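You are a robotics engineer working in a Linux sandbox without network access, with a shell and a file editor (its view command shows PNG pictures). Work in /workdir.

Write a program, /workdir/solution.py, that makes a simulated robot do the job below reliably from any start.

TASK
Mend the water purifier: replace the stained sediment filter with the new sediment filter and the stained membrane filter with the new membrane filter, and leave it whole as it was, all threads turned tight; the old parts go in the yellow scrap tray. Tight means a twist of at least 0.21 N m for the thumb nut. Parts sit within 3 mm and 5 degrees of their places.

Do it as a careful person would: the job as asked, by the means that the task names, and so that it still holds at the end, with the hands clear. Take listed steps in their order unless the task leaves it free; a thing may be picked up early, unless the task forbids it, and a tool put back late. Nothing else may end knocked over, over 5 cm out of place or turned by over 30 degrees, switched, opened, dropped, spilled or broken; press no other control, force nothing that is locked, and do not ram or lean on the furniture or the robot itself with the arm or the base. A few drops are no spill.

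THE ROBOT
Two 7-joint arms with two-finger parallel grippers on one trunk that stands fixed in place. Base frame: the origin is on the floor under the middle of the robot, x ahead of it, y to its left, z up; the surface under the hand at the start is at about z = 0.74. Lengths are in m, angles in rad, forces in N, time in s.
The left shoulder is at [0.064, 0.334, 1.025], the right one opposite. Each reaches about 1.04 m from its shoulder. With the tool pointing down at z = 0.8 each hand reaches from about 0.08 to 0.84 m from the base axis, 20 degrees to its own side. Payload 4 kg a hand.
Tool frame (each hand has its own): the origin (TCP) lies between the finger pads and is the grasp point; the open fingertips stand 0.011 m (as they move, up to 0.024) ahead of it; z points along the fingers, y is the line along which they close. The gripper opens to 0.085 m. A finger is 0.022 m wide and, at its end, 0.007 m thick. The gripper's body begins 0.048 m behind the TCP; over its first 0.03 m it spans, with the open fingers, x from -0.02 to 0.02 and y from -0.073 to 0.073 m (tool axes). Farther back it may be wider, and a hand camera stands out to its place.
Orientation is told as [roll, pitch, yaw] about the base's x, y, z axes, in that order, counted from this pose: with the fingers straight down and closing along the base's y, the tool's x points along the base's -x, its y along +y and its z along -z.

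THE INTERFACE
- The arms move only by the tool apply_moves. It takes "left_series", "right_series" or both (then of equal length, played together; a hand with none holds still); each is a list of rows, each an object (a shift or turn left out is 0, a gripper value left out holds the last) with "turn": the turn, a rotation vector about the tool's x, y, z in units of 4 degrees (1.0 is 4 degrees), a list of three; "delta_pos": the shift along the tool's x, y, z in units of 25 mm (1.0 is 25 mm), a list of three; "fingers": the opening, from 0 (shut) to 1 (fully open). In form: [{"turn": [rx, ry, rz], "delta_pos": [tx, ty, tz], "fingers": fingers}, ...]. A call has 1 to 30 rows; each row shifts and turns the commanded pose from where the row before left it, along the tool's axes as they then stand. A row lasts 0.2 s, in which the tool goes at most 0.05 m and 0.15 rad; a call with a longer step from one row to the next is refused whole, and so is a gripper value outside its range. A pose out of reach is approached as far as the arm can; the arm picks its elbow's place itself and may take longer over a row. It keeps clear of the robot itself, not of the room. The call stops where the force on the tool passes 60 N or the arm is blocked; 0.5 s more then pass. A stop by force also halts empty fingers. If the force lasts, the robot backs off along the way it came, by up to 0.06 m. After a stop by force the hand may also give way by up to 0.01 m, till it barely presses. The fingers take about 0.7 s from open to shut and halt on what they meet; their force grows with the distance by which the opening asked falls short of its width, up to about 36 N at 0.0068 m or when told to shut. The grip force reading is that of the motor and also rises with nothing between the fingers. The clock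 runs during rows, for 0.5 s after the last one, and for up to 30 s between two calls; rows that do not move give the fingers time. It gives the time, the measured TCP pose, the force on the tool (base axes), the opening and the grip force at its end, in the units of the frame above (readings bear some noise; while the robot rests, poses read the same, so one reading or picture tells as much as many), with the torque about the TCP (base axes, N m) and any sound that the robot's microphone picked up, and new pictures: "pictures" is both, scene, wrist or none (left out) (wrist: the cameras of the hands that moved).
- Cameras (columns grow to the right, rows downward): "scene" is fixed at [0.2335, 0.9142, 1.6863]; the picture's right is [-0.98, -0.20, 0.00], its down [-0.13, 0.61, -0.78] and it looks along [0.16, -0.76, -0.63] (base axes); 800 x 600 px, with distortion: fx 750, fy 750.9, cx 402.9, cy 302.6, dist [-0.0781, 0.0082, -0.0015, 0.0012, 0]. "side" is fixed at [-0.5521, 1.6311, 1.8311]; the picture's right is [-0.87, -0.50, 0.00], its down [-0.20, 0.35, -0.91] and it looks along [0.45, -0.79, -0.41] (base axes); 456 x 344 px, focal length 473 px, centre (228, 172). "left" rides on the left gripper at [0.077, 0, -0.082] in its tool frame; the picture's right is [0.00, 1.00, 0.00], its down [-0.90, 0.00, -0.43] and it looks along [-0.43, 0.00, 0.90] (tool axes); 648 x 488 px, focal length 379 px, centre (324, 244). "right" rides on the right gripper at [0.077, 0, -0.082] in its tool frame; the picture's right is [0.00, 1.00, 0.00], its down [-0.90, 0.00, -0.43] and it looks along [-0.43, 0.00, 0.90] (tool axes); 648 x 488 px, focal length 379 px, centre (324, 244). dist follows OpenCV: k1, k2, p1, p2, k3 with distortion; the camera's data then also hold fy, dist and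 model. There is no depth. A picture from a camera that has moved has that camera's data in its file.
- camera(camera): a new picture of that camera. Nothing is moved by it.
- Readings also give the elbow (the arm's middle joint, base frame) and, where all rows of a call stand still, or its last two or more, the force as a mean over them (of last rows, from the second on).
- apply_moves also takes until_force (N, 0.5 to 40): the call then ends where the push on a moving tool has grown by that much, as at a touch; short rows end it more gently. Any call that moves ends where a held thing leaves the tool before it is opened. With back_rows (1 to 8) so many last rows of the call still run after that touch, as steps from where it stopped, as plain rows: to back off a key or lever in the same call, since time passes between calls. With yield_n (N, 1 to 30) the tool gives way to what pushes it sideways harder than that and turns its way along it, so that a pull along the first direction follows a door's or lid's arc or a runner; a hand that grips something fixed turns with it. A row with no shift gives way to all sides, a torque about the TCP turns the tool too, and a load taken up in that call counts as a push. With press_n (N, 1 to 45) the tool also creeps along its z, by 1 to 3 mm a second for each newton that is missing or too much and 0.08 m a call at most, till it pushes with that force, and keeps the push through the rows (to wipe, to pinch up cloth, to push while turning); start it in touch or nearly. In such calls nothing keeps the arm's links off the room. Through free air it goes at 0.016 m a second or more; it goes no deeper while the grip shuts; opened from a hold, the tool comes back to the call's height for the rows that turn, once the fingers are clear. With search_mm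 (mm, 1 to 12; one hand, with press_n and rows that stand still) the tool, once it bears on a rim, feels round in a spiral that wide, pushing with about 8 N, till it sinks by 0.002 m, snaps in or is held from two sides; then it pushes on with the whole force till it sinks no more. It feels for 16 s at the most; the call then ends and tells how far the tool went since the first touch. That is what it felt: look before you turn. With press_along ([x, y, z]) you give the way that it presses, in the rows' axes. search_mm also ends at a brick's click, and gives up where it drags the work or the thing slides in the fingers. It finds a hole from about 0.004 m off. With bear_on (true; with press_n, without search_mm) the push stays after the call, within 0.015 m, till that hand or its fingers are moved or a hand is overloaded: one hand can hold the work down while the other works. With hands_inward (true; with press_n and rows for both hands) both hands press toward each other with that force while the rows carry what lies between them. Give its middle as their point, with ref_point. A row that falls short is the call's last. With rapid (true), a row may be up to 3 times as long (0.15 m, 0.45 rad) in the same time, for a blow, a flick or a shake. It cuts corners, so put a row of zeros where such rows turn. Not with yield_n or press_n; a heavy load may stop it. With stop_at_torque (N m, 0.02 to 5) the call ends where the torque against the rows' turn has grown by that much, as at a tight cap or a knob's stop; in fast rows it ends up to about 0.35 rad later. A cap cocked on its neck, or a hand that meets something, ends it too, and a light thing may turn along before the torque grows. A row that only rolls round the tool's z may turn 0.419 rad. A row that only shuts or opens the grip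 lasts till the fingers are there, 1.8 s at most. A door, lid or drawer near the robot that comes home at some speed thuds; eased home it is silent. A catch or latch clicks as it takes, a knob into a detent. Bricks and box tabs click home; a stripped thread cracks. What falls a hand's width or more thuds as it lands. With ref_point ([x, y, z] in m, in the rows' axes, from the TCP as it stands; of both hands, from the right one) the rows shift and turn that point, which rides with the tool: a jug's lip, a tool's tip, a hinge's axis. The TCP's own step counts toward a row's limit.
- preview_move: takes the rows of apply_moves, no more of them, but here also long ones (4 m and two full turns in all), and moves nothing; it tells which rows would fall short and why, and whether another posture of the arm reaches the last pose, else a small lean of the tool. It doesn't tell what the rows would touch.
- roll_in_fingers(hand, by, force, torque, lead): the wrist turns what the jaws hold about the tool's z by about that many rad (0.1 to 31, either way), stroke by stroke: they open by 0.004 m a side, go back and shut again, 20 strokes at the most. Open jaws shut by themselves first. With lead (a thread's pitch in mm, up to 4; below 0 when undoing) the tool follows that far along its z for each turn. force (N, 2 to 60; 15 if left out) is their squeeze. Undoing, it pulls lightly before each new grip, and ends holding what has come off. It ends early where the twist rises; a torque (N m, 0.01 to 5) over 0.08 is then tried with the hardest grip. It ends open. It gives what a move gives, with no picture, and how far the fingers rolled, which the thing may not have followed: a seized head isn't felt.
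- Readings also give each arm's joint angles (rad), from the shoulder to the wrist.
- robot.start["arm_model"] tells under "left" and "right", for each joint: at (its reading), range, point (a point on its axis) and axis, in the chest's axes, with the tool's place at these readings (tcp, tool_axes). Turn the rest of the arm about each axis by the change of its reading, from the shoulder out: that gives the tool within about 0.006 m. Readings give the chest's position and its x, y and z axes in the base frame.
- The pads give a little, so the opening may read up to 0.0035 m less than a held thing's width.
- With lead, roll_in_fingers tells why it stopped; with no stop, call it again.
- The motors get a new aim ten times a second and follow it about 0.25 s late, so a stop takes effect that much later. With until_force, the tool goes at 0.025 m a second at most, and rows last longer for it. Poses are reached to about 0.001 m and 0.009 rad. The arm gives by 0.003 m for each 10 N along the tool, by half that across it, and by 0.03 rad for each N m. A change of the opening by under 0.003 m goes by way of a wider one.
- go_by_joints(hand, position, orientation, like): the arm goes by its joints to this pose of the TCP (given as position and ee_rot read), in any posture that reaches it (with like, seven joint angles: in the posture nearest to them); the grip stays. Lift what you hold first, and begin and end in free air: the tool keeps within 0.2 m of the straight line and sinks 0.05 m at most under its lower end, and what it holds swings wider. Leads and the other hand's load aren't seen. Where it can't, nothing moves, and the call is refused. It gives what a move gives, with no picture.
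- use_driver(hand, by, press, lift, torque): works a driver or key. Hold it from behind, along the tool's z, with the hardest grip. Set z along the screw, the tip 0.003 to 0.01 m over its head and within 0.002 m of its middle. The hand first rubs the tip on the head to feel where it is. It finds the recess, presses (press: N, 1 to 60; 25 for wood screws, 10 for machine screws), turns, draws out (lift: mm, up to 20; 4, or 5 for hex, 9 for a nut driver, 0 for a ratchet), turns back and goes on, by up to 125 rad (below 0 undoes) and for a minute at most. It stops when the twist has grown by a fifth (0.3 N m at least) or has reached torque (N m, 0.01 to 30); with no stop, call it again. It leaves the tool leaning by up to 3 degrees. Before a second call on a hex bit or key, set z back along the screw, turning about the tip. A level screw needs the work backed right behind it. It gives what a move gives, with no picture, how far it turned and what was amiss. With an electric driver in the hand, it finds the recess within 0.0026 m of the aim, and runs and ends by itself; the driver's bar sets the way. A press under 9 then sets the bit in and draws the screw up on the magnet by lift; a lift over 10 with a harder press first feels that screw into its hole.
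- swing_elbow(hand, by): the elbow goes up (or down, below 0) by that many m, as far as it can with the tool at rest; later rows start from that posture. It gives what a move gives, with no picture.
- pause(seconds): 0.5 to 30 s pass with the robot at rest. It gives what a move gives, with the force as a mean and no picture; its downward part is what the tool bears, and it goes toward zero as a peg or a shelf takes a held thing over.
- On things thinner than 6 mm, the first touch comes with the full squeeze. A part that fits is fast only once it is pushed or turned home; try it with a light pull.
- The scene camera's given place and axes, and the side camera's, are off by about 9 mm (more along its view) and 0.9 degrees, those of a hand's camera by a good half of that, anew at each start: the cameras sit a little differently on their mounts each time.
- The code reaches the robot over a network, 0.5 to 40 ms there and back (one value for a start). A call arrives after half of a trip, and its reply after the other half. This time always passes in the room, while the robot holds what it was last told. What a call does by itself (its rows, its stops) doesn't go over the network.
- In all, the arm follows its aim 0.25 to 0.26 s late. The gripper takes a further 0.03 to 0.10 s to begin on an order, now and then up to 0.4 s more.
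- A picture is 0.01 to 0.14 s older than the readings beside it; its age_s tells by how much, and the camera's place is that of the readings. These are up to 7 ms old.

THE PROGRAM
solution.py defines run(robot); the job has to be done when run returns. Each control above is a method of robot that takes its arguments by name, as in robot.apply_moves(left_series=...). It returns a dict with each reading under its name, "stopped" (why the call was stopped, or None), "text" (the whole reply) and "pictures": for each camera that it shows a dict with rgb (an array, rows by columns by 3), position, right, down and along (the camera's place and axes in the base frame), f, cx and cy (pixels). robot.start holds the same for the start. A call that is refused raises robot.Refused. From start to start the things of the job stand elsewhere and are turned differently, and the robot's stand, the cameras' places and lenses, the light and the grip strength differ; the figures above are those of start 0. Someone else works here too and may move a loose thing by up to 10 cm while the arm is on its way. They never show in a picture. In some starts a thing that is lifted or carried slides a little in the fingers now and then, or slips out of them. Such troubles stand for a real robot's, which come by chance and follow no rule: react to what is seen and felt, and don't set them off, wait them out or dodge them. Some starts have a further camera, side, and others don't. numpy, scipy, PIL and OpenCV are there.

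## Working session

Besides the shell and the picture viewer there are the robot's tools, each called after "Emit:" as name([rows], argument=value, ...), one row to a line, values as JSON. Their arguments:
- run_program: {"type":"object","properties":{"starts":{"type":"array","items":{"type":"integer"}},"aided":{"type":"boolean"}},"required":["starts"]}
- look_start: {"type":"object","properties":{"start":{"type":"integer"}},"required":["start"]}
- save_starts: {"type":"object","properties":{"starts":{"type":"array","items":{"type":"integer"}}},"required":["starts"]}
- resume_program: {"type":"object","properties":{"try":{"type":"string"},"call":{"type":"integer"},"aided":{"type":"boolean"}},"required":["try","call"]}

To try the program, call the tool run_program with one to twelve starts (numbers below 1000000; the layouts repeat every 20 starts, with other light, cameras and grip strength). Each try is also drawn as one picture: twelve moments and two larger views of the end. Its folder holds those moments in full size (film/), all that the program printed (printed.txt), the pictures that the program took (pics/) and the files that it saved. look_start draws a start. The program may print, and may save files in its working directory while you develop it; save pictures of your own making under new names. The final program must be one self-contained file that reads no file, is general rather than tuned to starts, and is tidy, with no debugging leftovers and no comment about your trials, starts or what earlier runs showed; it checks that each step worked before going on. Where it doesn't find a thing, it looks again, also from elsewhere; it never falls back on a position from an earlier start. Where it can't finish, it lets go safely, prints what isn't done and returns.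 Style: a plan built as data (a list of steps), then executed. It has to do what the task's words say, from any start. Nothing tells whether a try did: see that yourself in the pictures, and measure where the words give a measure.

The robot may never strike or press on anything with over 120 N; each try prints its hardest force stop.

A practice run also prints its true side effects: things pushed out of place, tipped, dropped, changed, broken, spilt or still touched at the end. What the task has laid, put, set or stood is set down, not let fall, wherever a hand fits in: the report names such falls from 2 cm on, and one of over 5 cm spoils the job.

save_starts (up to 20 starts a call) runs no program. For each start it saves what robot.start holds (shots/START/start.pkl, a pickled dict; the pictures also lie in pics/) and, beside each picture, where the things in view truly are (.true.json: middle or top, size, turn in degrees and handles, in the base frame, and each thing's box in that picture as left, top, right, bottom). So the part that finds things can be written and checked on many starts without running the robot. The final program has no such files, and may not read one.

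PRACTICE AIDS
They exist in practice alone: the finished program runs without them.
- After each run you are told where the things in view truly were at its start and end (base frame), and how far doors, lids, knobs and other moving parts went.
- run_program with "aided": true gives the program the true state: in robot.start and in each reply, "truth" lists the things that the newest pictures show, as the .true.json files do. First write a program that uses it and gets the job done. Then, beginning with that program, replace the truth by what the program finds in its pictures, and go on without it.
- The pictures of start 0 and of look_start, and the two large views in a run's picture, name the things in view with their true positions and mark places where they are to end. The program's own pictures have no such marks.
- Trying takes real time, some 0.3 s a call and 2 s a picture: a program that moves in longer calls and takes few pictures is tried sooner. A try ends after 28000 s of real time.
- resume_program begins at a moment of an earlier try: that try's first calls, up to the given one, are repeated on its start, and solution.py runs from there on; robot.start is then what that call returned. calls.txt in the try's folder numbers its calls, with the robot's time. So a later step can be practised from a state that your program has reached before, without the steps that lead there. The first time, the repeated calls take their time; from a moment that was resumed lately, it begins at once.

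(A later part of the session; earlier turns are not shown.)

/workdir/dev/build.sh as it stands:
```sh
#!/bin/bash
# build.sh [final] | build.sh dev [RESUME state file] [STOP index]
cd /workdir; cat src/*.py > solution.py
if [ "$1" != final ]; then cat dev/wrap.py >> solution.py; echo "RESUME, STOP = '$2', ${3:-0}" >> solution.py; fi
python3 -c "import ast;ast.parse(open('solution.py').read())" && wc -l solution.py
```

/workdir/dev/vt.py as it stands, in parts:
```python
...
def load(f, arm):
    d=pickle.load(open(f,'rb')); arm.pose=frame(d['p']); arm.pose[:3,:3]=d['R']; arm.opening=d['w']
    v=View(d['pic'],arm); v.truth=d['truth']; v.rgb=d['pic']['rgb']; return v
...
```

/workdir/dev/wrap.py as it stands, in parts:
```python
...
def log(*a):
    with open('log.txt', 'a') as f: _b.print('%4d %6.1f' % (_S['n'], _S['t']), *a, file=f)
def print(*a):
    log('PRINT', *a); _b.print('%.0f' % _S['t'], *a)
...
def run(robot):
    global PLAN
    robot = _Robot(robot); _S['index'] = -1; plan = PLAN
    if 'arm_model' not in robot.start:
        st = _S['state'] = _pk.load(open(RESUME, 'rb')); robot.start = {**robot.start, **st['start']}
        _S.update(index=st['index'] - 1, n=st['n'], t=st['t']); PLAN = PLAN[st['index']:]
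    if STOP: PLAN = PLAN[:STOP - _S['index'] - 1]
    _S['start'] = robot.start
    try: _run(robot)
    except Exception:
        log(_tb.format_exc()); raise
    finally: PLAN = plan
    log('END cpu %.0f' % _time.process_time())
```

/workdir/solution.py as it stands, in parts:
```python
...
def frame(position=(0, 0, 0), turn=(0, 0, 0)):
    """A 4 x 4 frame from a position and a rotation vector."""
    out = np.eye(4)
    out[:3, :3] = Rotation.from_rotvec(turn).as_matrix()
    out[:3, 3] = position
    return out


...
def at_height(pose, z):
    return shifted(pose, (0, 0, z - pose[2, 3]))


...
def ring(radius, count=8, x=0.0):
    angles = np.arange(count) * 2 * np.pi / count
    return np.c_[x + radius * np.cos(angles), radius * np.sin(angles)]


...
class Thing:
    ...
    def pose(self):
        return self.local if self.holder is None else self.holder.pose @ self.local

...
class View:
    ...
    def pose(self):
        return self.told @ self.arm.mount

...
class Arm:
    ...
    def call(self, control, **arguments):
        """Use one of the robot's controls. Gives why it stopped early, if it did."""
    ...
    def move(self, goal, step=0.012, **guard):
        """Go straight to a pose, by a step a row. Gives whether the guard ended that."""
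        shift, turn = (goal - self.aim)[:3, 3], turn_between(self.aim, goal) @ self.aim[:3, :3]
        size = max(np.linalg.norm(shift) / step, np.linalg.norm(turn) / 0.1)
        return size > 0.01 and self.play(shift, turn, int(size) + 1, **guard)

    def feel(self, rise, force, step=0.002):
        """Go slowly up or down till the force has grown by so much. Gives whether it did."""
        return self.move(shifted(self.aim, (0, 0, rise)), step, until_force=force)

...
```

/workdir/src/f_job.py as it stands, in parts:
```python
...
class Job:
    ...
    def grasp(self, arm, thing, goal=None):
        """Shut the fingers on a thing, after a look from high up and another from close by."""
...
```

```bash
cd /workdir; awk '/STEP 12/,0' runs/014_start3/log.txt | sed 's/head pan, tilt: \[[^]]*\]//; s/ elb \[[^]]*\]//' | cut -c1-170 | head -90
```

```text
 360  663.2 STEP 12 put_in clamp plate cpu 49
 361  666.5    r joints [433.6  20.5 998.1] rot [0.004, 0.0, -2.358] F [0.3, -0.1, 0.7] M [0.01, -0.03, -0.02] w 0.08
 362  668.0    r grip [433.5  20.4 998.2] rot [0.004, 0.001, -2.358] F [0.1, -0.8, 0.0] M [-0.02, -0.01, -0.01] w 0.0362
 364  669.1 LOOK right 
 364  669.1   fit clamp plate sup 0.54 moved [-0.6 -0.5  0. ] at [432.6  19.7 740. ] -135.1 err [ 0.6 -0.3  0. ] -0.1 tilt 0
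 364  669.1   fit second nut sup 0.00 moved [0. 0. 0.] at [ 279.2 -150.6  740. ] -126.2 err [ 0.2  0.4 -0.3] 0.0 tilt 0
 364  669.1   fit second nut sup 0.00 moved [0. 0. 0.] at [ 286. -151.  740.] -0.0 err [ 7.   0.  -0.2] 0.0 tilt 0
 364  669.1   fit second nut sup 0.00 moved [0. 0. 0.] at [ 298. -133.  740.] -0.0 err [19.  18.  -0.2] 0.0 tilt 0
 364  669.1   fit second nut sup 0.00 moved [0. 0. 0.] at [313. -82. 740.] -0.0 err [34.  69.  -0.2] 0.0 tilt 0
 364  669.1   fit second nut sup 0.00 moved [0. 0. 0.] at [334. -97. 740.] -0.0 err [55.  54.  -0.2] 0.0 tilt 0
 364  669.1   fit first pipe sup 0.67 moved [ 0.5 -0.5 -0. ] at [ 552.4 -223.4  740. ] -105.2 err [ 0.4 -0.4 -0.5] -0.2 tilt 0
 365  673.2    r rows15 [432.9  17.6 827.9] rot [0.004, 0.0, -2.358] F [0.3, 0.5, 0.7] M [0.03, -0.01, -0.01] w 0.0362
 367  674.2 LOOK right 
 367  674.2   fit clamp plate sup 0.32 moved [-0.9 -0.5  0. ] at [431.8  19.2 740. ] -135.1 err [-0.2 -0.8  0. ] -0.1 tilt 0
 367  674.2   fit clamp plate sup 0.12 moved [1.9 5.4 0. ] at [377.9 -34.6 740. ] 44.9 err [-54.1 -54.6   0. ] -0.1 tilt 0
 367  674.2   fit clamp plate sup 0.03 moved [ 3.8 10.8  0. ] at [361.8 -47.2 740. ] 55.9 err [-70.2 -67.2   0. ] 10.9 tilt 0
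 367  674.2   fit clamp plate sup 0.07 moved [0.1 3.6 0. ] at [400.1 -12.4 740. ] 44.9 err [-31.9 -32.4   0. ] -0.1 tilt 0
 367  674.2   fit clamp plate sup 0.07 moved [-6.4 -1.4  0. ] at [417.6   0.6 740. ] 43.4 err [-14.4 -19.4   0. ] -1.6 tilt 0
 367  674.2 PRINT put_in: the clamp plate is not where it was
 368  676.3    r grip [433.   17.7 828.4] rot [0.004, 0.001, -2.358] F [-1.1, 1.1, 0.2] M [0.02, 0.0, -0.01] w 0.0439
 369  678.4    r rows7 [431.5  18.7 989.7] rot [0.004, 0.001, -2.358] F [0.8, -0.3, 0.0] M [0.03, -0.02, 0.02] w 0.0439
 370  682.5    r joints [ 385.8 -120.4 1104.8] rot [-0.002, -0.003, -1.461] F [-0.1, 0.1, -0.7] M [-0.01, -0.03, 0.03] w 0.0439
 371  687.1    r joints [ 339.9 -259.9 1220.2] rot [0.002, 0.0, -0.6] F [-0.1, 0.4, -0.1] M [-0.01, 0.01, -0.02] w 0.0439
 373  688.1 LOOK right 
 373  688.1   fit clamp plate sup 0.41 moved [-3.1  0.6  0. ] at [378.9 -33.4 740. ] 44.9 err [-53.1 -53.4   0. ] -0.1 tilt 0
 373  688.1   fit clamp plate sup 0.55 moved [ 3.1 11.3  0. ] at [433.1  19.3 740. ] 44.4 err [ 1.1 -0.7  0. ] -0.6 tilt 0
 373  688.1   fit clamp plate sup 0.03 moved [-23.2  15.8  -0. ] at [ 418.8 -366.2  740. ] 176.5 err [ -13.2 -386.2   -0. ] -48.5 tilt 0
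 373  688.1   fit clamp plate sup 0.08 moved [  4.  -12.5   0. ] at [ 506.  -400.5  740. ] 165.6 err [  74.  -420.5    0. ] -59.4 tilt 0
 374  693.5    r joints [ 387.1 -120.5 1109.5] rot [0.003, 0.002, -1.455] F [-0.2, -0.1, 0.0] M [0.05, -0.05, 0.01] w 0.0439
 375  697.5    r joints [433.5  19.3 998.6] rot [-0.002, 0.0, -2.363] F [0.6, -0.1, -0.3] M [-0.04, 0.0, 0.03] w 0.0439
 376  698.5    r grip [433.6  19.2 998.5] rot [-0.002, 0.0, -2.372] F [0.7, -0.7, 0.1] M [0.02, 0.01, -0.02] w 0.0359
 378  699.5 LOOK right 
 378  699.5   fit clamp plate sup 0.54 moved [-0.5  0.5  0. ] at [432.6  19.8 740. ] 44.9 err [ 0.6 -0.2  0. ] -0.1 tilt 0
 378  699.5   fit second nut sup 0.00 moved [0. 0. 0.] at [ 279.2 -150.6  740. ] -126.2 err [ 0.2  0.4 -0.3] 0.0 tilt 0
 378  699.5   fit second nut sup 0.00 moved [0. 0. 0.] at [ 286. -151.  740.] -0.0 err [ 7.   0.  -0.2] 0.0 tilt 0
 378  699.5   fit second nut sup 0.00 moved [0. 0. 0.] at [ 298. -133.  740.] -0.0 err [19.  18.  -0.2] 0.0 tilt 0
 378  699.5   fit second nut sup 0.00 moved [0. 0. 0.] at [313. -82. 740.] -0.0 err [34.  69.  -0.2] 0.0 tilt 0
 378  699.5   fit second nut sup 0.00 moved [0. 0. 0.] at [334. -97. 740.] -0.0 err [55.  54.  -0.2] 0.0 tilt 0
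 378  699.5   fit first pipe sup 0.52 moved [-0.1 -0.1 -0. ] at [ 552.3 -223.5  740. ] -105.2 err [ 0.3 -0.5 -0.5] -0.2 tilt 0
 379  703.4    r rows15 [432.5  17.1 827.9] rot [-0.002, -0.004, -2.356] F [0.1, -0.8, 0.5] M [0.03, 0.01, 0.0] w 0.0359
 381  704.4 LOOK right 
 381  704.4   fit clamp plate sup 0.41 moved [-0.6 -0.2  0. ] at [431.9  19.6 740. ] 44.9 err [-0.1 -0.4  0. ] -0.1 tilt 0
 382  705.4    r rows1 [432.6  17.2 828.3] rot [-0.002, -0.002, -2.354] F [-0.1, -0.5, 0.1] M [0.01, 0.01, 0.03] w 0.0359
 383  708.1    r rows11 until_force=5 [432.2  18.1 778.7] rot [-0.002, -0.004, -2.354] F [-0.2, -0.4, 0.8] M [0.0, -0.02, 0.0] w 0.0359
 384  709.2    r grip [432.2  18.2 779.1] rot [-0.002, -0.004, -2.354] F [0.0, 0.0, 0.0] M [0.05, -0.12, -0.03] w 0.0122
 385  711.1    r rows7 until_force=12 [432.6  19.5 810.2] rot [-0.002, -0.004, -2.354] F [0.2, 0.6, -2.2] M [-0.01, 0.02, 0.02] w 0.0122
 386  713.2    r rows8 [431.7  20.7 998.7] rot [-0.002, -0.004, -2.354] F [0.5, 0.2, -1.4] M [0.0, 0.0, -0.01] w 0.0122
 387  722.2    r joints [418.9 -89.2 998.2] rot [0.002, -0.002, 0.864] F [0.3, -0.6, -2.2] M [0.03, -0.01, 0.03] w 0.0122
 389  723.2 LOOK right held clamp plate err [ 0.2  0.1 -0.1] -0.4 tilt 0
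 389  723.2   fit purifier sup 0.39 moved [ 0.3  0.1 -0. ] at [ 464.1 -128.8  740. ] -130.4 err [1.1 1.2 0. ] 0.6 tilt 0
 389  723.2   fit first pipe sup 0.37 moved [ 0.3  0.3 -0. ] at [ 552.6 -223.2  740. ] -105.2 err [ 0.6 -0.2 -0.5] -0.2 tilt 0
 390  724.8    r joints [ 465.2 -128.2  997.6] rot [0.002, -0.002, 0.866] F [0.3, -0.2, -1.1] M [0.0, 0.02, 0.03] w 0.0122
 391  725.7    r rows2 [ 465.7 -127.8  974. ] rot [0.002, -0.002, 0.864] F [-0.1, -1.1, -1.4] M [0.03, -0.01, 0.01] w 0.0122
 392  729.1    r rows26 until_force=4 [ 464.2 -127.8  949.3] rot [0.0, -0.002, 0.864] F [0.4, -0.4, -1.8] M [0.02, -0.01, 0.04] w 0.0122 FORCE
 393  729.8    r rows1 [ 464.4 -127.7  952.3] rot [0.002, -0.002, 0.865] F [-0.6, 0.4, -2.3] M [0.02, 0.04, -0.02] w 0.0122
 394  730.5    r rows1 [ 464.7 -127.8  953. ] rot [0.002, 0.0, 0.865] F [-1.6, -1.5, -1.0] M [0.0, 0.03, 0.01] w 0.0122
 395  731.8    r rows16 until_force=4 [ 465.5 -128.2  949.7] rot [0.002, -0.002, 0.864] F [-0.6, 0.6, -1.5] M [0.0, 0.01, -0.01] w 0.0122 FORCE
 396  732.5    r rows1 [ 465.6 -128.2  952.9] rot [0.002, 0.002, 0.866] F [-1.7, -1.3, -1.8] M [-0.02, 0.0, 0.04] w 0.0122
 397  733.2    r rows1 [ 465.  -127.6  953.4] rot [0.0, 0.002, 0.864] F [-0.8, -1.1, -2.1] M [-0.07, 0.07, -0.03] w 0.0122
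 398  735.4    r rows16 until_force=4 [ 465.4 -128.4  939.9] rot [0.002, 0.0, 0.864] F [-3.0, -2.1, -1.2] M [-0.05, 0.02, -0.01] w 0.0122 FORCE
 399  736.2    r rows1 [ 465.1 -127.5  942. ] rot [0.002, 0.007, 0.864] F [-1.1, -2.1, -2.3] M [-0.16, 0.1, -0.02] w 0.0122
 400  736.9    r rows1 [ 464.4 -127.6  943.5] rot [0.0, 0.002, 0.864] F [-0.6, -1.9, -1.2] M [-0.08, 0.07, 0.02] w 0.0122
 401  738.1    r rows11 until_force=4 [ 464.7 -127.5  939.6] rot [0.0, -0.002, 0.864] F [-1.3, -1.1, 0.5] M [0.0, -0.01, 0.03] w 0.0122 FORCE
 402  738.8    r rows1 [ 463.7 -128.1  942.2] rot [0.0, -0.002, 0.862] F [1.0, -0.9, -1.4] M [0.02, -0.02, -0.08] w 0.0122
 403  739.6    r rows1 [ 463.2 -128.4  942.8] rot [0.0, -0.002, 0.862] F [0.8, 0.2, -2.7] M [0.02, -0.04, -0.07] w 0.0122
 404  740.9    r rows11 until_force=4 [ 463.9 -127.9  939.5] rot [0.0, -0.004, 0.862] F [0.1, 0.7, -0.3] M [0.03, -0.1, -0.01] w 0.0122 FORCE
 405  741.6    r rows1 [ 463.7 -127.7  941.9] rot [0.0, 0.0, 0.864] F [0.3, -0.4, -1.7] M [-0.03, -0.03, -0.08] w 0.0122
 406  742.4    r rows1 [ 464.2 -128.8  942.8] rot [0.002, -0.001, 0.866] F [0.3, -0.2, -1.4] M [0.0, -0.02, -0.01] w 0.0122
 407  743.6    r rows11 until_force=4 [ 464.5 -128.7  939.4] rot [0.0, -0.003, 0.864] F [0.5, 0.5, 0.4] M [0.13, -0.21, 0.0] w 0.0122 FORCE
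 408  744.3    r rows1 [ 463.7 -129.2  941.9] rot [0.002, -0.002, 0.865] F [0.2, 0.6, -1.8] M [0.0, 0.02, -0.04] w 0.0122
 409  745.0    r rows1 [ 464.7 -128.8  942.3] rot [0.002, -0.002, 0.864] F [-0.2, 0.3, -1.7] M [0.0, 0.0, 0.0] w 0.0122
 410  746.3    r rows11 until_force=4 [ 465.3 -129.   939.6] rot [0.002, -0.004, 0.864] F [-1.1, -0.4, -1.1] M [0.01, -0.05, -0.1] w 0.0122 FORCE
 411  747.0    r rows1 [ 465.1 -129.3  941.7] rot [0.003, -0.002, 0.862] F [-1.2, 1.4, -1.4] M [0.07, 0.04, -0.1] w 0.0122
 412  747.8    r rows1 [ 465.7 -128.5  941.8] rot [0.004, 0.002, 0.862] F [-2.4, -2.3, -0.7] M [-0.01, 0.08, -0.03] w 0.0122
 413  749.0    r rows11 until_force=4 [ 465.9 -128.6  940.1] rot [0.004, 0.002, 0.862] F [-3.2, -0.6, -0.8] M [0.04, 0.02, -0.03] w 0.0122 FORCE
 414  749.7    r rows1 [ 465.9 -128.2  942.5] rot [0.003, 0.009, 0.86] F [-2.8, -0.8, -2.0] M [-0.14, 0.12, 0.0] w 0.0122
 415  750.5    r rows1 [ 465.8 -128.1  942.5] rot [0.0, 0.007, 0.864] F [-2.4, -3.0, -2.0] M [-0.09, 0.05, -0.14] w 0.0122
 416  751.8    r rows11 until_force=4 [ 465.6 -128.3  940.6] rot [0.003, 0.007, 0.864] F [-3.9, -2.9, -0.1] M [-0.01, 0.01, 0.02] w 0.0122 FORCE
 417  752.5    r rows1 [ 465.9 -127.9  941.7] rot [0.004, 0.014, 0.864] F [-4.2, -2.8, -2.3] M [-0.19, 0.15, 0.02] w 0.0122
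 418  753.2    r rows1 [ 465.8 -127.7  942.2] rot [0.002, 0.015, 0.862] F [-3.2, -4.0, -1.8] M [-0.25, 0.17, -0.04] w 0.0122
 419  754.5    r rows11 until_force=4 [ 465.2 -127.9  940.3] rot [0.002, 0.005, 0.864] F [-2.1, -2.5, -0.6] M [-0.01, 0.05, 0.0] w 0.0122 FORCE
 420  755.3    r rows1 [ 465.1 -127.4  942.7] rot [0.0, 0.012, 0.862] F [-1.0, -2.2, -2.1] M [-0.19, 0.09, -0.03] w 0.0122
 421  756.0    r rows1 [ 464.8 -127.1  942.8] rot [0.0, 0.013, 0.86] F [-0.9, -3.2, -2.2] M [-0.22, 0.09, -0.07] w 0.0122
 422  757.3    r rows11 until_force=4 [ 464.6 -127.3  940.5] rot [0.002, 0.007, 0.864] F [-1.7, -2.9, -1.0] M [-0.07, 0.02, -0.06] w 0.0122 FORCE
 423  758.0    r rows1 [ 464.6 -127.1  942.4] rot [0.002, 0.012, 0.864] F [-0.9, -1.4, -2.5] M [-0.17, 0.13, 0.0] w 0.0122
 424  758.8    r rows1 [ 464.3 -127.1  942.7] rot [0.0, 0.007, 0.862] F [-0.3, -2.9, -1.8] M [-0.13, 0.01, -0.06] w 0.0122
 425  760.1    r rows11 until_force=4 [ 464.1 -127.2  939.8] rot [-0.002, 0.004, 0.862] F [0.2, -2.8, -1.3] M [-0.04, -0.02, -0.07] w 0.0122 FORCE
 426  760.8    r rows1 [ 464.2 -127.2  942.3] rot [-0.002, 0.006, 0.862] F [0.9, -1.9, -2.5] M [-0.1, 0.02, -0.04] w 0.0122
 427  761.5    r rows1 [ 464.1 -127.3  942.8] rot [-0.003, 0.004, 0.862] F [2.2, -2.2, -2.4] M [-0.09, -0.05, -0.04] w 0.0122
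 428  762.9    r rows11 until_force=4 [ 464.1 -127.1  939.9] rot [-0.002, 0.002, 0.862] F [1.2, -2.1, -1.9] M [-0.03, -0.08, 0.01] w 0.0122 FORCE
```

```bash
cd /workdir; grep STEP runs/014_start3/log.txt | sed -n 7,9p; python3 - <<'E'
import pickle
L=[]
with open('runs/014_start3/views.pkl','rb') as f:
    while True:
        try: L.append(pickle.load(f))
        except EOFError: break
for d in L[-5:]:
    print(d['n'], [(x['centre'],x['yaw'],x.get('tilt')) for x in d['truth'] if x['name'] in('purifier base','clamp plate')])
E
cat > dev/x3.py <<'E'

def probe(self, radius, force):
    points = np.r_[[(0, 0)], ring(radius, 8), [(radius, 0), (0, 0)]]
    rows = [{'delta_pos': [*(step / 0.025), 0]} for step in np.diff(points, axis=0)]
    self.call('apply_moves', **{f'{self.name}_series': rows}, press_n=force)
    self.aim = at_height(self.aim, self.pose[2, 3])
def exp(job):
    plate = job.bench.things['clamp plate']; arm = job.arms[0]
    job.grasp(arm, plate); P = arm.aim
    def tr():
        r = arm.robot.pause(seconds=0.5)
        log('TRUTH', [(x['centre'], x['yaw'], x.get('tilt')) for x in r['truth'] if x['name'] in ('purifier base', 'clamp plate')], r['right_mean force'])
    for a, c, yaw in [(0, 0, 0), (1.2, 0, 0), (0, 1.2, 0), (-2, 0, 0), (0, -2, 0), (0, 0, 0.6), (-1.5, 1.5, -0.5), (2, -1.5, 0.8)]:
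        log('TRY', a, c, yaw)
        arm.move(at_height(arm.aim, 0.962), step=0.005)
        arm.move(at_height(P @ frame((a / 1000, c / 1000, 0), (0, 0, np.radians(yaw))), 0.962))
        arm.feel(0.928 - 0.962, force=1.5, step=0.001)
        for radius in (0.0008, 0.0016, 0.0024, 0.0032, 0.0016):
            if arm.pose[2, 3] < 0.936: break
            probe(arm, radius, 2)
        tr()
    arm.move(at_height(arm.aim, 0.962), step=0.005)
PLAN = [None] * 7 + [(exp,)]
E
dev/build.sh dev /workdir/runs/014_start3/state07.pkl; cat dev/x3.py >> solution.py
```

```text
 231  441.2 STEP 6 lay_aside second nut cpu 33
 241  465.0 STEP 7 lay_aside clamp plate cpu 34
 262  496.1 STEP 8 scrap stained sediment filter cpu 37
389 [([0.463, -0.13, 0.829], -131.0, 0), ([0.418, -0.09, 0.976], 50.0, 0)]
451 [([0.463, -0.13, 0.829], -131.0, 0), ([0.418, -0.09, 0.97], 49.0, 0)]
513 [([0.463, -0.13, 0.829], -131.0, 0), ([0.418, -0.09, 0.971], 50.0, 0)]
575 [([0.463, -0.13, 0.829], -131.0, 0), ([0.419, -0.09, 0.971], 50.0, 0)]
637 [([0.464, -0.13, 0.829], -131.0, 0), ([0.418, -0.091, 0.971], 50.0, 1)]
1303 solution.py
```

```bash
cd /workdir; grep -B4 -A1 "^ 451.*LOOK" runs/014_start3/log.txt | sed 's/head pan, tilt: \[[^]]*\]//; s/ elb \[[^]]*\]//' | cut -c1-170;  awk '/STEP 12/,/STEP 13/' runs/014_start6/log.txt | sed 's/head pan, tilt: \[[^]]*\]//; s/ elb \[[^]]*\]//' | cut -c1-150 | grep "FORCE\|held\|PRINT\|fit clamp plate" | tail -22
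```

```text
 447  780.4    r rows1 [ 465.7 -129.1  941.3] rot [0.007, 0.002, 0.862] F [-2.8, 1.6, -2.5] M [0.08, 0.06, -0.06] w 0.0122
 447  780.4 PRINT put_in: the clamp plate does not go into its place
 448  781.5    r rows3 [ 467.3 -129.2  998.6] rot [0.002, 0.0, 0.864] F [-0.7, 0.1, -2.5] M [0.04, -0.04, -0.01] w 0.0122
 449  782.8    r joints [418.5 -89.1 998. ] rot [0.003, -0.001, 0.862] F [-0.2, 0.6, -0.7] M [0.05, -0.01, 0.0] w 0.0122
 451  783.8 LOOK right held clamp plate err [0.2 0.2 5.7] 0.4 tilt 0
 451  783.8   fit purifier sup 0.42 moved [-0.1 -0.5  0. ] at [ 464.  -129.3  740. ] -130.2 err [1.  0.7 0. ] 0.8 tilt 0
 390  707.9   fit clamp plate sup 0.41 moved [4.5 0.4 0. ] at [ 365.5 -267.1  740. ] -89.9 err [4.5 0.9 0. ] 0.1 tilt 0
 393  712.8   fit clamp plate sup 0.35 moved [-4.4 -1.3  0. ] at [ 361.  -268.4  740. ] -89.9 err [ 0.  -0.4  0. ] 0.1 tilt 0
 393  712.8   fit clamp plate sup 0.04 moved [-5.2  1.7 -0. ] at [ 298.8 -236.3  740. ] 0.7 err [-62.2  31.7  -0. ] -89.3 tilt 0
 393  712.8   fit clamp plate sup 0.05 moved [-2.7  2.   0. ] at [ 301.3 -212.   740. ] 174.4 err [-59.7  56.    0. ] 84.4 tilt 0
 393  712.8   fit clamp plate sup 0.06 moved [-1.  -0.7 -0. ] at [ 351.  -358.7  740. ] 122.1 err [-10.  -90.7  -0. ] 32.1 tilt 0
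 393  712.8 PRINT put_in: the clamp plate is not where it was
 398  721.2   fit clamp plate sup 0.46 moved [5.6 6.3 0. ] at [ 363.6 -267.7  740. ] 91.0 err [2.6 0.3 0. ] 1.0 tilt 0
 398  721.2   fit clamp plate sup 0.22 moved [ 1.  -8.1  0. ] at [ 509.  -426.1  740. ] 177.2 err [ 148.  -158.1    0. ] 87.2 tilt 0
 402  727.1   fit clamp plate sup 0.46 moved [1.8 0.5 0. ] at [ 365.4 -267.1  740. ] 90.0 err [4.4 0.9 0. ] 0.0 tilt 0
 405  731.9   fit clamp plate sup 0.36 moved [-4.  -1.6  0. ] at [ 361.4 -268.7  740. ] 90.1 err [ 0.4 -0.7  0. ] 0.1 tilt 0
 413  750.5 LOOK right held clamp plate err [-0.2  1.   0. ] 0.4 tilt 0
 416  756.4    r rows26 until_force=4 [ 569.7 -176.3  948.1] rot [0.003, -0.002, 2.136] F [-0.1, 0.9, -2.6] M [0.07, 0.02, 0.01] w 0.0117  FORCE
 419  759.4    r rows15 until_force=4 [ 570.9 -175.6  944.6] rot [0.005, -0.004, 2.138] F [-2.5, 1.4, -1.5] M [-0.02, 0.09, 0.01] w 0.0117  FORCE
 422  762.2    r rows13 until_force=4 [ 570.4 -175.5  944.4] rot [0.004, -0.002, 2.138] F [-1.4, -1.0, -1.8] M [0.0, 0.0, -0.03] w 0.0117  FORCE
 425  766.0    r rows13 until_force=4 [ 570.1 -175.2  934. ] rot [0.002, -0.002, 2.138] F [-0.1, -1.1, 0.1] M [-0.03, -0.02, -0.18] w 0.0117  FORCE
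 430  771.6   fit clamp plate sup 0.26 moved [ 0.1 -0.1 -0. ] at [ 571.3 -176.3  895. ] -57.6 err [ 1.3 -0.3 -0. ] 0.4 tilt 0
 430  771.6 PRINT put_in: the clamp plate does not sit in its place
 446  797.8 LOOK right held clamp plate err [-0.   0.1  0.4] 0.3 tilt 0
 449  805.6    r rows26 until_force=4 [ 569.5 -176.4  934.1] rot [0.002, -0.002, -1.007] F [-0.4, 0.5, 0.9] M [0.0, -0.02, -0.02] w 0.0121  FORCE
 454  811.5   fit clamp plate sup 0.81 moved [ 0.1 -0.2  0. ] at [ 570.1 -176.5  895. ] -57.6 err [ 0.1 -0.5 -0. ] 0.4 tilt 0
```

Emit:
resume_program(try="014_start3", call=241, aided=true)

```text
start 3: the program crashed; ended at 466 s after 0 calls; force stops 0; side effects: none; picture: runs/019_start3/film.png
truly, at the start (base frame, m): purifier base middle [0.463, -0.13, 0.829], turned -131.0 degrees; sediment filter middle [0.257, -0.034, 0.816], turned 173.0 degrees; carbon filter middle [0.488, -0.101, 0.846], turned -131.0 degrees; membrane filter middle [0.304, 0.128, 0.816], turned -134.0 degrees; polishing filter middle [0.389, -0.216, 0.846], turned -131.0 degrees; clamp plate middle [0.463, -0.13, 0.912], turned -131.0 degrees; link pipe middle [0.513, -0.072, 0.923], turned -131.0 degrees; link pipe middle [0.414, -0.187, 0.923], turned -131.0 degrees; thumb nut middle [0.568, -0.008, 0.914], turned -131.0 degrees; thumb nut middle [0.359, -0.251, 0.914], turned -131.0 degrees; stained sediment filter middle [0.538, -0.043, 0.846], turned -131.0 degrees; stained membrane filter middle [0.439, -0.158, 0.846], turned -131.0 degrees; scrap top [0.467, -0.42, 0.744], turned -95.0 degrees; black can cover middle [0.5, 0.255, 0.762], turned -90.0 degrees; blue lock grip middle [0.375, 0.24, 0.752], turned -90.0 degrees; yellow scrap tray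 middle [0.467, -0.42, 0.762], turned -95.0 degrees
truly, at the end (base frame, m): purifier base middle [0.463, -0.13, 0.829], turned -131.0 degrees; sediment filter middle [0.257, -0.034, 0.816], turned 173.0 degrees; carbon filter middle [0.488, -0.101, 0.846], turned -131.0 degrees; membrane filter middle [0.304, 0.128, 0.816], turned -134.0 degrees; polishing filter middle [0.389, -0.216, 0.846], turned -130.0 degrees; clamp plate middle [0.463, -0.13, 0.912], turned -131.0 degrees; link pipe middle [0.552, -0.223, 0.755], turned -105.0 degrees; link pipe middle [0.666, -0.439, 0.755], turned -120.0 degrees; thumb nut middle [0.738, -0.45, 0.749], turned -55.0 degrees; thumb nut middle [0.28, -0.151, 0.749], turned -78.0 degrees; stained sediment filter middle [0.537, -0.043, 0.846], turned -132.0 degrees; stained membrane filter middle [0.439, -0.158, 0.846], turned -131.0 degrees; orange gas can middle [0.36, 0.375, 0.805], turned -90.0 degrees; yellow scrap tray middle [0.467, -0.42, 0.762], turned -95.0 degrees; pot support middle [0.283, 0.485, 0.764], turned 0.0 degrees; green battery middle [0.305, 0.31, 0.765], turned -90.0 degrees
Traceback (most recent call last):
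  File "solution.py", line 1298, in run
    try: _run(robot)
         ~~~~^^^^^^^
  File "solution.py", line 1209, in run
    for index, (step, *arguments) in enumerate(PLAN):
               ^^^^^^^^^^^^^^^^^^
TypeError: cannot unpack non-iterable NoneType object
```

```bash
cd /workdir; cat > dev/l.sh <<'E'
#!/bin/bash
# l.sh rundir : tidy log
sed 's/head pan, tilt: \[[^]]*\]//; s/ elb \[[^]]*\]//; s/  */ /g; s/; the commanded pose is now the measured one//' /workdir/runs/$1/log.txt
E
chmod +x dev/l.sh; dev/l.sh $(ls runs | tail -1) | cut -c1-170 | tail -75
```

```text
 0 0.0 Traceback (most recent call last):
 File "solution.py", line 1298, in run
 try: _run(robot)
 ~~~~^^^^^^^
 File "solution.py", line 1209, in run
 for index, (step, *arguments) in enumerate(PLAN):
 ^^^^^^^^^^^^^^^^^^
TypeError: cannot unpack non-iterable NoneType object
```

```bash
cd /workdir; grep -h "LOOK.*held" runs/014_start*/log.txt | cut -c1-110 | awk '{$2="";$3="";$5="";print}' | tr '\n' ';' | sed 's/  */ /g; s/right/r/g; s/left/l/g; s/ tilt 0//g; s/filter //g'; sed -i "s/if 'arm_model' not in robot.start:/if robot.start['t'] > 1:/" dev/wrap.py; dev/build.sh dev /workdir/runs/014_start3/state07.pkl; cat dev/x3.py >> solution.py
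```

```text
42 r first pipe err [ 0. -0.1 -1.2] -0.1 tilt 1;64 r second pipe err [-0.4 0.2 -0.9] -0.3;142 r first nut err [-0.3 0.4 -0.2] 0.0;264 r second nut err [ 0.5 1. -0.1] 0.0 tilt 1;289 r clamp plate err [-0.1 0. 4.2] -0.2;312 r stained sediment err [0.5 0.3 3.4] 0.0;345 l new sediment err [ 0.1 -0.8 -0.3] 0.0 tilt 1;349 l new sediment err [-0.1 0.1 -0.3] 0.0;372 r stained membrane err [-0.5 -0.3 -0.5] 0.0;42 r first pipe err [-0. 0.3 -0.7] -0.0;64 r second pipe err [ 0.1 0.6 -1.3] -0.3;151 r first nut err [-0.3 -0. -0.1] 0.0 tilt 1;235 r second nut err [-0.1 -0.5 -0.8] 0.0 tilt 1;256 r clamp plate err [ 1. 0.9 -0.4] -0.1;279 r stained sediment err [ 0.3 1.4 -0.9] 0.0;301 r new sediment err [ 0.2 -0.2 -0.7] 0.0;305 r new sediment err [-0.9 -0.4 -0.7] 0.0;327 r stained membrane err [ 0.6 0.3 -0.6] 0.0;349 r new membrane err [ 0.5 0. -0.2] 0.0;353 r new membrane err [-0. 0.4 -0.1] 0.0;389 r clamp plate err [ 0.2 0.1 -0.1] -0.4;451 r clamp plate err [0.2 0.2 5.7] 0.4;513 r clamp plate err [ 0.1 -0.3 5.1] -0.3;575 r clamp plate err [-0.2 -0.2 5.1] -0.2;637 r clamp plate err [0.3 0.5 4.6] 0.0 tilt 1;42 r first pipe err [-0.2 -0.2 -1.3] -0.1;63 r second pipe err [ 0.6 -0.1 -0.8] 0.0;144 r first nut err [ 0.2 -0.6 1. ] 0.0;224 r second nut err [ 0.3 -0.2 -0.7] 0.0 tilt 1;246 r clamp plate err [-0.1 -0.1 -0.4] 0.1;269 r stained sediment err [-0. 0.3 0. ] 0.0;291 r new sediment err [-0.6 -0.2 -0.3] 0.0;295 r new sediment err [-0.5 0.3 -0.6] 0.0;316 r stained membrane err [ 0.3 -0.2 -0.7] 0.0;351 l new membrane err [-0.3 -0.2 -0.5] 0.0;375 r new membrane err [-0.1 0.1 -0.8] 0.0;379 r new membrane err [ 0.1 0.4 -0.9] 0.0;413 r clamp plate err [-0.2 1. 0. ] 0.4;446 r clamp plate err [-0. 0.1 0.4] 0.3;469 r second nut err [ 0. 0.2 -0.4] 0.0 tilt 1;473 r second nut err [ 0.8 1.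 -0.6] 0.0 tilt 1;523 r first nut err [-0. -0.7 -0.3] 0.0;527 r first nut err [-0.1 -1.2 -0.4] 0.0;751 r second pipe err [ 0.7 -0.2 -0.9] 0.3;755 r second pipe err [-0.4 -0.5 -0.7] 0.3;777 r first pipe err [ 0.5 -0.7 -0.8] 0.5;781 r first pipe err [ 0.7 -0.9 -0.8] 0.6;1303 solution.py
```

Emit:
resume_program(try="014_start3", call=241, aided=true)

```text
start 3: the program ran to its end; ended at 600 s after 69 calls; force stops 0; side effects: wp plate is still touched; picture: runs/020_start3/film.png
truly, at the start (base frame, m): purifier base middle [0.463, -0.13, 0.829], turned -131.0 degrees; sediment filter middle [0.257, -0.034, 0.816], turned 173.0 degrees; carbon filter middle [0.488, -0.101, 0.846], turned -131.0 degrees; membrane filter middle [0.304, 0.128, 0.816], turned -134.0 degrees; polishing filter middle [0.389, -0.216, 0.846], turned -131.0 degrees; clamp plate middle [0.463, -0.13, 0.912], turned -131.0 degrees; link pipe middle [0.513, -0.072, 0.923], turned -131.0 degrees; link pipe middle [0.414, -0.187, 0.923], turned -131.0 degrees; thumb nut middle [0.568, -0.008, 0.914], turned -131.0 degrees; thumb nut middle [0.359, -0.251, 0.914], turned -131.0 degrees; stained sediment filter middle [0.538, -0.043, 0.846], turned -131.0 degrees; stained membrane filter middle [0.439, -0.158, 0.846], turned -131.0 degrees; scrap top [0.467, -0.42, 0.744], turned -95.0 degrees; black can cover middle [0.5, 0.255, 0.762], turned -90.0 degrees; blue lock grip middle [0.375, 0.24, 0.752], turned -90.0 degrees; yellow scrap tray middle [0.467, -0.42, 0.762], turned -95.0 degrees
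truly, at the end (base frame, m): purifier base middle [0.463, -0.129, 0.829], turned -131.0 degrees; sediment filter middle [0.257, -0.034, 0.816], turned 173.0 degrees; carbon filter middle [0.488, -0.101, 0.846], turned -131.0 degrees; membrane filter middle [0.304, 0.128, 0.816], turned -134.0 degrees; polishing filter middle [0.389, -0.216, 0.846], turned -130.0 degrees; clamp plate middle [0.464, -0.125, 0.941], turned -132.0 degrees; link pipe middle [0.552, -0.223, 0.755], turned -105.0 degrees; link pipe middle [0.666, -0.439, 0.755], turned -120.0 degrees; thumb nut middle [0.738, -0.45, 0.749], turned -55.0 degrees; thumb nut middle [0.28, -0.151, 0.749], turned -78.0 degrees; stained sediment filter middle [0.537, -0.043, 0.846], turned -132.0 degrees; stained membrane filter middle [0.439, -0.158, 0.846], turned -131.0 degrees; scrap top [0.467, -0.42, 0.744], turned -95.0 degrees; purifier leaflet middle [0.765, -0.083, 0.873], turned -94.0 degrees; yellow scrap tray middle [0.467, -0.42, 0.762], turned -95.0 degrees; orange gas can middle [0.36, 0.375, 0.805], turned -90.0 degrees
600 The purifier is mended.
```

```bash
cd /workdir; dev/l.sh $(ls runs | tail -1) | cut -c1-170 | awk '/TRY/,0' | tail -75
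```

```text
 252 480.1 TRY 0 0 0
 253 481.9 r rows6 [ 463.2 -128.5 962.4] rot [0.002, -0.003, -2.276] F [0.7, 0.8, -1.5] M [-0.03, 0.02, 0.03] w 0.012
 254 488.4 r rows30 until_force=1.5 [ 462.8 -128.8 933.1] rot [0.002, -0.003, -2.278] F [0.0, -0.5, -1.7] M [0.02, -0.01, -0.03] w 0.012
 255 489.5 r rows4 until_force=1.5 [ 462.9 -128.7 932.9] rot [0.002, -0.003, -2.278] F [0.3, -1.1, -1.2] M [0.0, -0.07, -0.12] w 0.012 FORCE
 256 490.5 TRUTH [([0.463, -0.13, 0.829], -131.0, 0), ([0.463, -0.129, 0.912], -131.0, 0)] [0.15, -0.16, 0.04]
 256 490.5 TRY 1.2 0 0
 257 492.2 r rows6 [ 463.2 -128.9 961.9] rot [0.002, -0.002, -2.278] F [-0.4, -0.7, -1.5] M [-0.01, 0.01, 0.01] w 0.012
 258 493.0 r rows1 [ 464.3 -128.5 961.2] rot [0.002, -0.002, -2.278] F [0.3, -0.3, -1.4] M [0.01, 0.0, -0.02] w 0.012
 259 494.7 r rows30 until_force=1.5 [ 464.1 -128. 956.9] rot [0.002, -0.002, -2.278] F [-0.5, -0.4, -0.9] M [0.0, 0.0, 0.01] w 0.012 FORCE
 260 497.2 r rows10 [ 464. -127.8 953.5] rot [0.002, -0.005, -2.278] F [-2.6, -1.0, -1.0] M [-0.05, 0.04, 0.04] w 0.012
 261 499.8 r rows10 [ 463.9 -127.8 947.6] rot [0.002, -0.005, -2.278] F [-2.2, -1.8, -1.4] M [-0.01, 0.03, -0.02] w 0.012
 262 502.3 r rows10 [ 463.9 -128. 943. ] rot [0.002, -0.004, -2.278] F [-1.9, -1.9, 1.5] M [-0.19, 0.14, -0.01] w 0.012
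 263 504.8 r rows10 [ 463.6 -128.1 942. ] rot [0.002, 0.002, -2.278] F [-1.9, -3.1, -0.5] M [0.09, -0.05, 0.0] w 0.012
 264 507.3 r rows10 [ 464. -128.3 937.2] rot [0.002, -0.005, -2.278] F [-1.4, -2.0, -2.1] M [-0.07, 0.04, 0.04] w 0.012
 265 508.3 TRUTH [([0.463, -0.13, 0.829], -131.0, 0), ([0.464, -0.128, 0.916], -131.0, 0)] [-1.07, -2.44, -1.22]
 265 508.3 TRY 0 1.2 0
 266 509.9 r rows5 [ 464.1 -128. 962.3] rot [0.002, -0.002, -2.276] F [0.2, 0.3, -2.0] M [0.02, 0.03, 0.0] w 0.012
 267 510.6 r rows1 [ 463.5 -129.3 962.6] rot [0.002, -0.002, -2.278] F [0.3, 0.4, -1.6] M [-0.02, -0.02, 0.01] w 0.012
 268 515.6 r rows30 until_force=1.5 [ 464.5 -129.1 942.9] rot [0.002, -0.002, -2.278] F [0.1, -1.1, -0.7] M [0.02, 0.0, -0.03] w 0.012 FORCE
 269 518.1 r rows10 [ 463.9 -128.4 935.2] rot [0.002, -0.004, -2.278] F [0.0, -0.3, -2.4] M [0.0, -0.02, -0.01] w 0.012
 270 519.2 TRUTH [([0.463, -0.13, 0.829], -131.0, 0), ([0.464, -0.129, 0.914], -130.0, 0)] [-0.41, -0.24, -1.94]
 270 519.2 TRY -2 0 0
 271 520.9 r rows6 [ 465.3 -128.3 962.5] rot [0.002, -0.002, -2.278] F [-0.4, 0.0, -1.6] M [-0.01, 0.01, -0.01] w 0.012
 272 521.6 r rows1 [ 462.4 -128.6 962.4] rot [0.002, -0.002, -2.278] F [-0.1, -0.3, -1.8] M [-0.01, 0.01, 0.02] w 0.012
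 273 528.3 r rows30 until_force=1.5 [ 462.7 -129.5 933. ] rot [0.002, -0.002, -2.278] F [-0.5, -0.1, -0.5] M [0.06, -0.11, -0.02] w 0.012 FORCE
 274 529.4 TRUTH [([0.463, -0.13, 0.829], -131.0, 0), ([0.463, -0.13, 0.912], -131.0, 0)] [-0.07, -0.11, -0.1]
 274 529.4 TRY 0 -2 0
 275 531.1 r rows6 [ 461.8 -130.1 962.6] rot [0.002, -0.002, -2.278] F [0.0, -0.5, -1.4] M [-0.01, 0.01, -0.02] w 0.012
 276 531.8 r rows1 [ 461.9 -127. 961.9] rot [0.002, -0.002, -2.276] F [0.3, 0.0, -1.7] M [0.02, 0.0, 0.01] w 0.012
 277 534.0 r rows30 until_force=1.5 [ 462.7 -126.6 956.5] rot [0.004, 0.002, -2.276] F [0.0, -0.5, -0.7] M [-0.02, 0.02, -0.03] w 0.012 FORCE
 278 536.5 r rows10 [ 462.5 -126.3 956.5] rot [0.004, 0.005, -2.276] F [0.2, -0.8, -1.0] M [0.07, -0.13, 0.05] w 0.012
 279 539.0 r rows10 [ 462.7 -126.8 955.1] rot [0.005, -0.007, -2.285] F [1.1, -2.1, -1.2] M [-0.05, -0.05, -0.28] w 0.012
 280 541.5 r rows10 [ 463.5 -127.4 951.3] rot [0.002, 0.0, -2.279] F [2.9, -1.7, -1.3] M [-0.1, -0.02, 0.05] w 0.012
 281 544.0 r rows10 [ 463.4 -127.6 947.2] rot [0.004, 0.0, -2.279] F [2.0, -3.3, -2.0] M [-0.1, -0.04, 0.04] w 0.012
 282 546.6 r rows10 [ 463.5 -127.6 943.8] rot [0.004, 0.0, -2.279] F [1.3, -4.5, -1.1] M [-0.09, -0.04, 0.02] w 0.012
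 283 547.6 TRUTH [([0.463, -0.13, 0.829], -131.0, 0), ([0.463, -0.128, 0.923], -131.0, 1)] [1.82, -3.2, -0.53]
 283 547.6 TRY 0 0 0.6
 284 548.9 r rows4 [ 461.3 -126.2 960.9] rot [-0.002, 0.0, -2.28] F [0.1, 0.0, -2.5] M [-0.01, 0.0, 0.01] w 0.012
 285 549.6 r rows1 [ 464. -127.6 961.1] rot [-0.002, 0.002, -2.288] F [-1.4, -0.8, -1.1] M [0.04, -0.02, 0.0] w 0.012
 286 551.3 r rows30 until_force=1.5 [ 465.3 -127.2 957.5] rot [-0.002, 0.002, -2.288] F [-1.0, -0.2, -1.6] M [0.03, -0.02, 0.01] w 0.012 FORCE
 287 553.8 r rows10 [ 464.5 -128.3 953.6] rot [-0.002, -0.004, -2.287] F [-2.3, -1.3, -2.7] M [-0.02, 0.0, 0.04] w 0.012
 288 556.4 r rows10 [ 464. -128. 949.5] rot [-0.002, -0.002, -2.285] F [-1.6, -1.9, -0.7] M [0.0, -0.01, 0.15] w 0.012
 289 558.9 r rows10 [ 463.8 -127.9 944.6] rot [-0.002, -0.004, -2.285] F [-1.4, -2.2, -0.6] M [-0.08, 0.02, 0.13] w 0.012
 290 561.4 r rows10 [ 464.2 -128.3 943.6] rot [-0.002, 0.001, -2.286] F [-2.3, -1.0, -0.2] M [0.01, 0.0, 0.05] w 0.012
 291 563.9 r rows10 [ 463.9 -128.4 940.8] rot [-0.002, -0.001, -2.286] F [-2.1, -1.1, -0.5] M [0.02, -0.02, 0.1] w 0.012
 292 564.9 TRUTH [([0.463, -0.13, 0.829], -131.0, 0), ([0.464, -0.128, 0.92], -131.0, 1)] [-1.78, -1.77, -1.09]
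 292 564.9 TRY -1.5 1.5 -0.5
 293 566.4 r rows5 [ 465.2 -128.7 961.4] rot [-0.002, -0.001, -2.286] F [-0.4, 0.0, -2.1] M [0.02, 0.0, -0.03] w 0.012
 294 567.2 r rows1 [ 465.6 -129.9 962.2] rot [-0.002, -0.004, -2.271] F [0.1, -0.4, -1.5] M [0.03, -0.03, -0.01] w 0.012
 295 569.7 r rows30 until_force=1.5 [ 465.1 -129.7 955. ] rot [-0.002, -0.006, -2.271] F [-0.5, -0.4, -1.0] M [0.02, 0.01, -0.03] w 0.012 FORCE
 296 572.2 r rows10 [ 464.1 -129.3 953.2] rot [-0.002, 0.004, -2.276] F [-0.8, 0.8, -2.5] M [0.06, 0.03, -0.16] w 0.012
 297 574.7 r rows10 [ 465. -129.1 946.2] rot [0.0, 0.004, -2.276] F [-0.3, 1.3, -1.5] M [0.02, 0.04, -0.15] w 0.012
 298 577.2 r rows10 [ 464.7 -129.3 940.5] rot [0.0, 0.002, -2.274] F [-1.7, -0.2, -2.1] M [0.02, -0.01, -0.14] w 0.012
 299 579.7 r rows10 [ 464.7 -129.1 934. ] rot [0.0, 0.004, -2.274] F [-0.8, 1.0, -2.8] M [0.0, 0.0, -0.09] w 0.012
 300 580.8 TRUTH [([0.463, -0.13, 0.829], -131.0, 0), ([0.464, -0.129, 0.913], -131.0, 0)] [-1.0, 0.49, -1.69]
 300 580.8 TRY 2 -1.5 0.8
 301 582.5 r rows6 [ 463.8 -129. 963.5] rot [0.0, 0.003, -2.27] F [0.2, -0.4, -1.0] M [0.0, 0.0, -0.03] w 0.012
 302 583.2 r rows1 [ 463.4 -124.3 962.7] rot [0.0, 0.003, -2.288] F [-0.7, 0.6, -2.2] M [0.03, 0.02, 0.0] w 0.012
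 303 585.0 r rows30 until_force=1.5 [ 464.1 -124.5 957.4] rot [-0.004, 0.004, -2.288] F [0.5, 0.4, -2.0] M [0.12, -0.12, -0.06] w 0.012 FORCE
 304 587.5 r rows10 [ 464.4 -124.8 957.2] rot [0.002, 0.004, -2.293] F [-0.1, 1.1, -0.8] M [0.19, -0.16, 0.04] w 0.012
 305 590.1 r rows10 [ 463.9 -124.7 957.3] rot [0.002, 0.0, -2.295] F [-0.8, -1.0, 2.1] M [0.39, -0.32, 0.07] w 0.012
 306 592.6 r rows10 [ 462.2 -125.9 954.5] rot [0.002, -0.012, -2.295] F [-3.8, -3.1, -0.2] M [0.03, -0.03, 0.1] w 0.012
 307 595.1 r rows10 [ 462.1 -125.4 953.2] rot [0.0, -0.012, -2.297] F [-2.1, -3.4, -0.1] M [0.04, -0.01, 0.06] w 0.012
 308 597.6 r rows10 [ 462.3 -125.8 952.1] rot [0.002, -0.011, -2.295] F [-2.8, -4.2, -1.6] M [-0.08, 0.06, 0.01] w 0.012
 309 598.6 TRUTH [([0.463, -0.129, 0.829], -131.0, 0), ([0.462, -0.126, 0.931], -132.0, 2)] [-3.09, -3.09, -1.26]
 310 599.5 r rows2 [ 463.8 -124.3 961.9] rot [0.004, -0.005, -2.295] F [0.9, 0.1, -2.4] M [0.0, -0.02, -0.02] w 0.012
 310 599.5 PRINT The purifier is mended.
 310 599.5 END cpu 2
```

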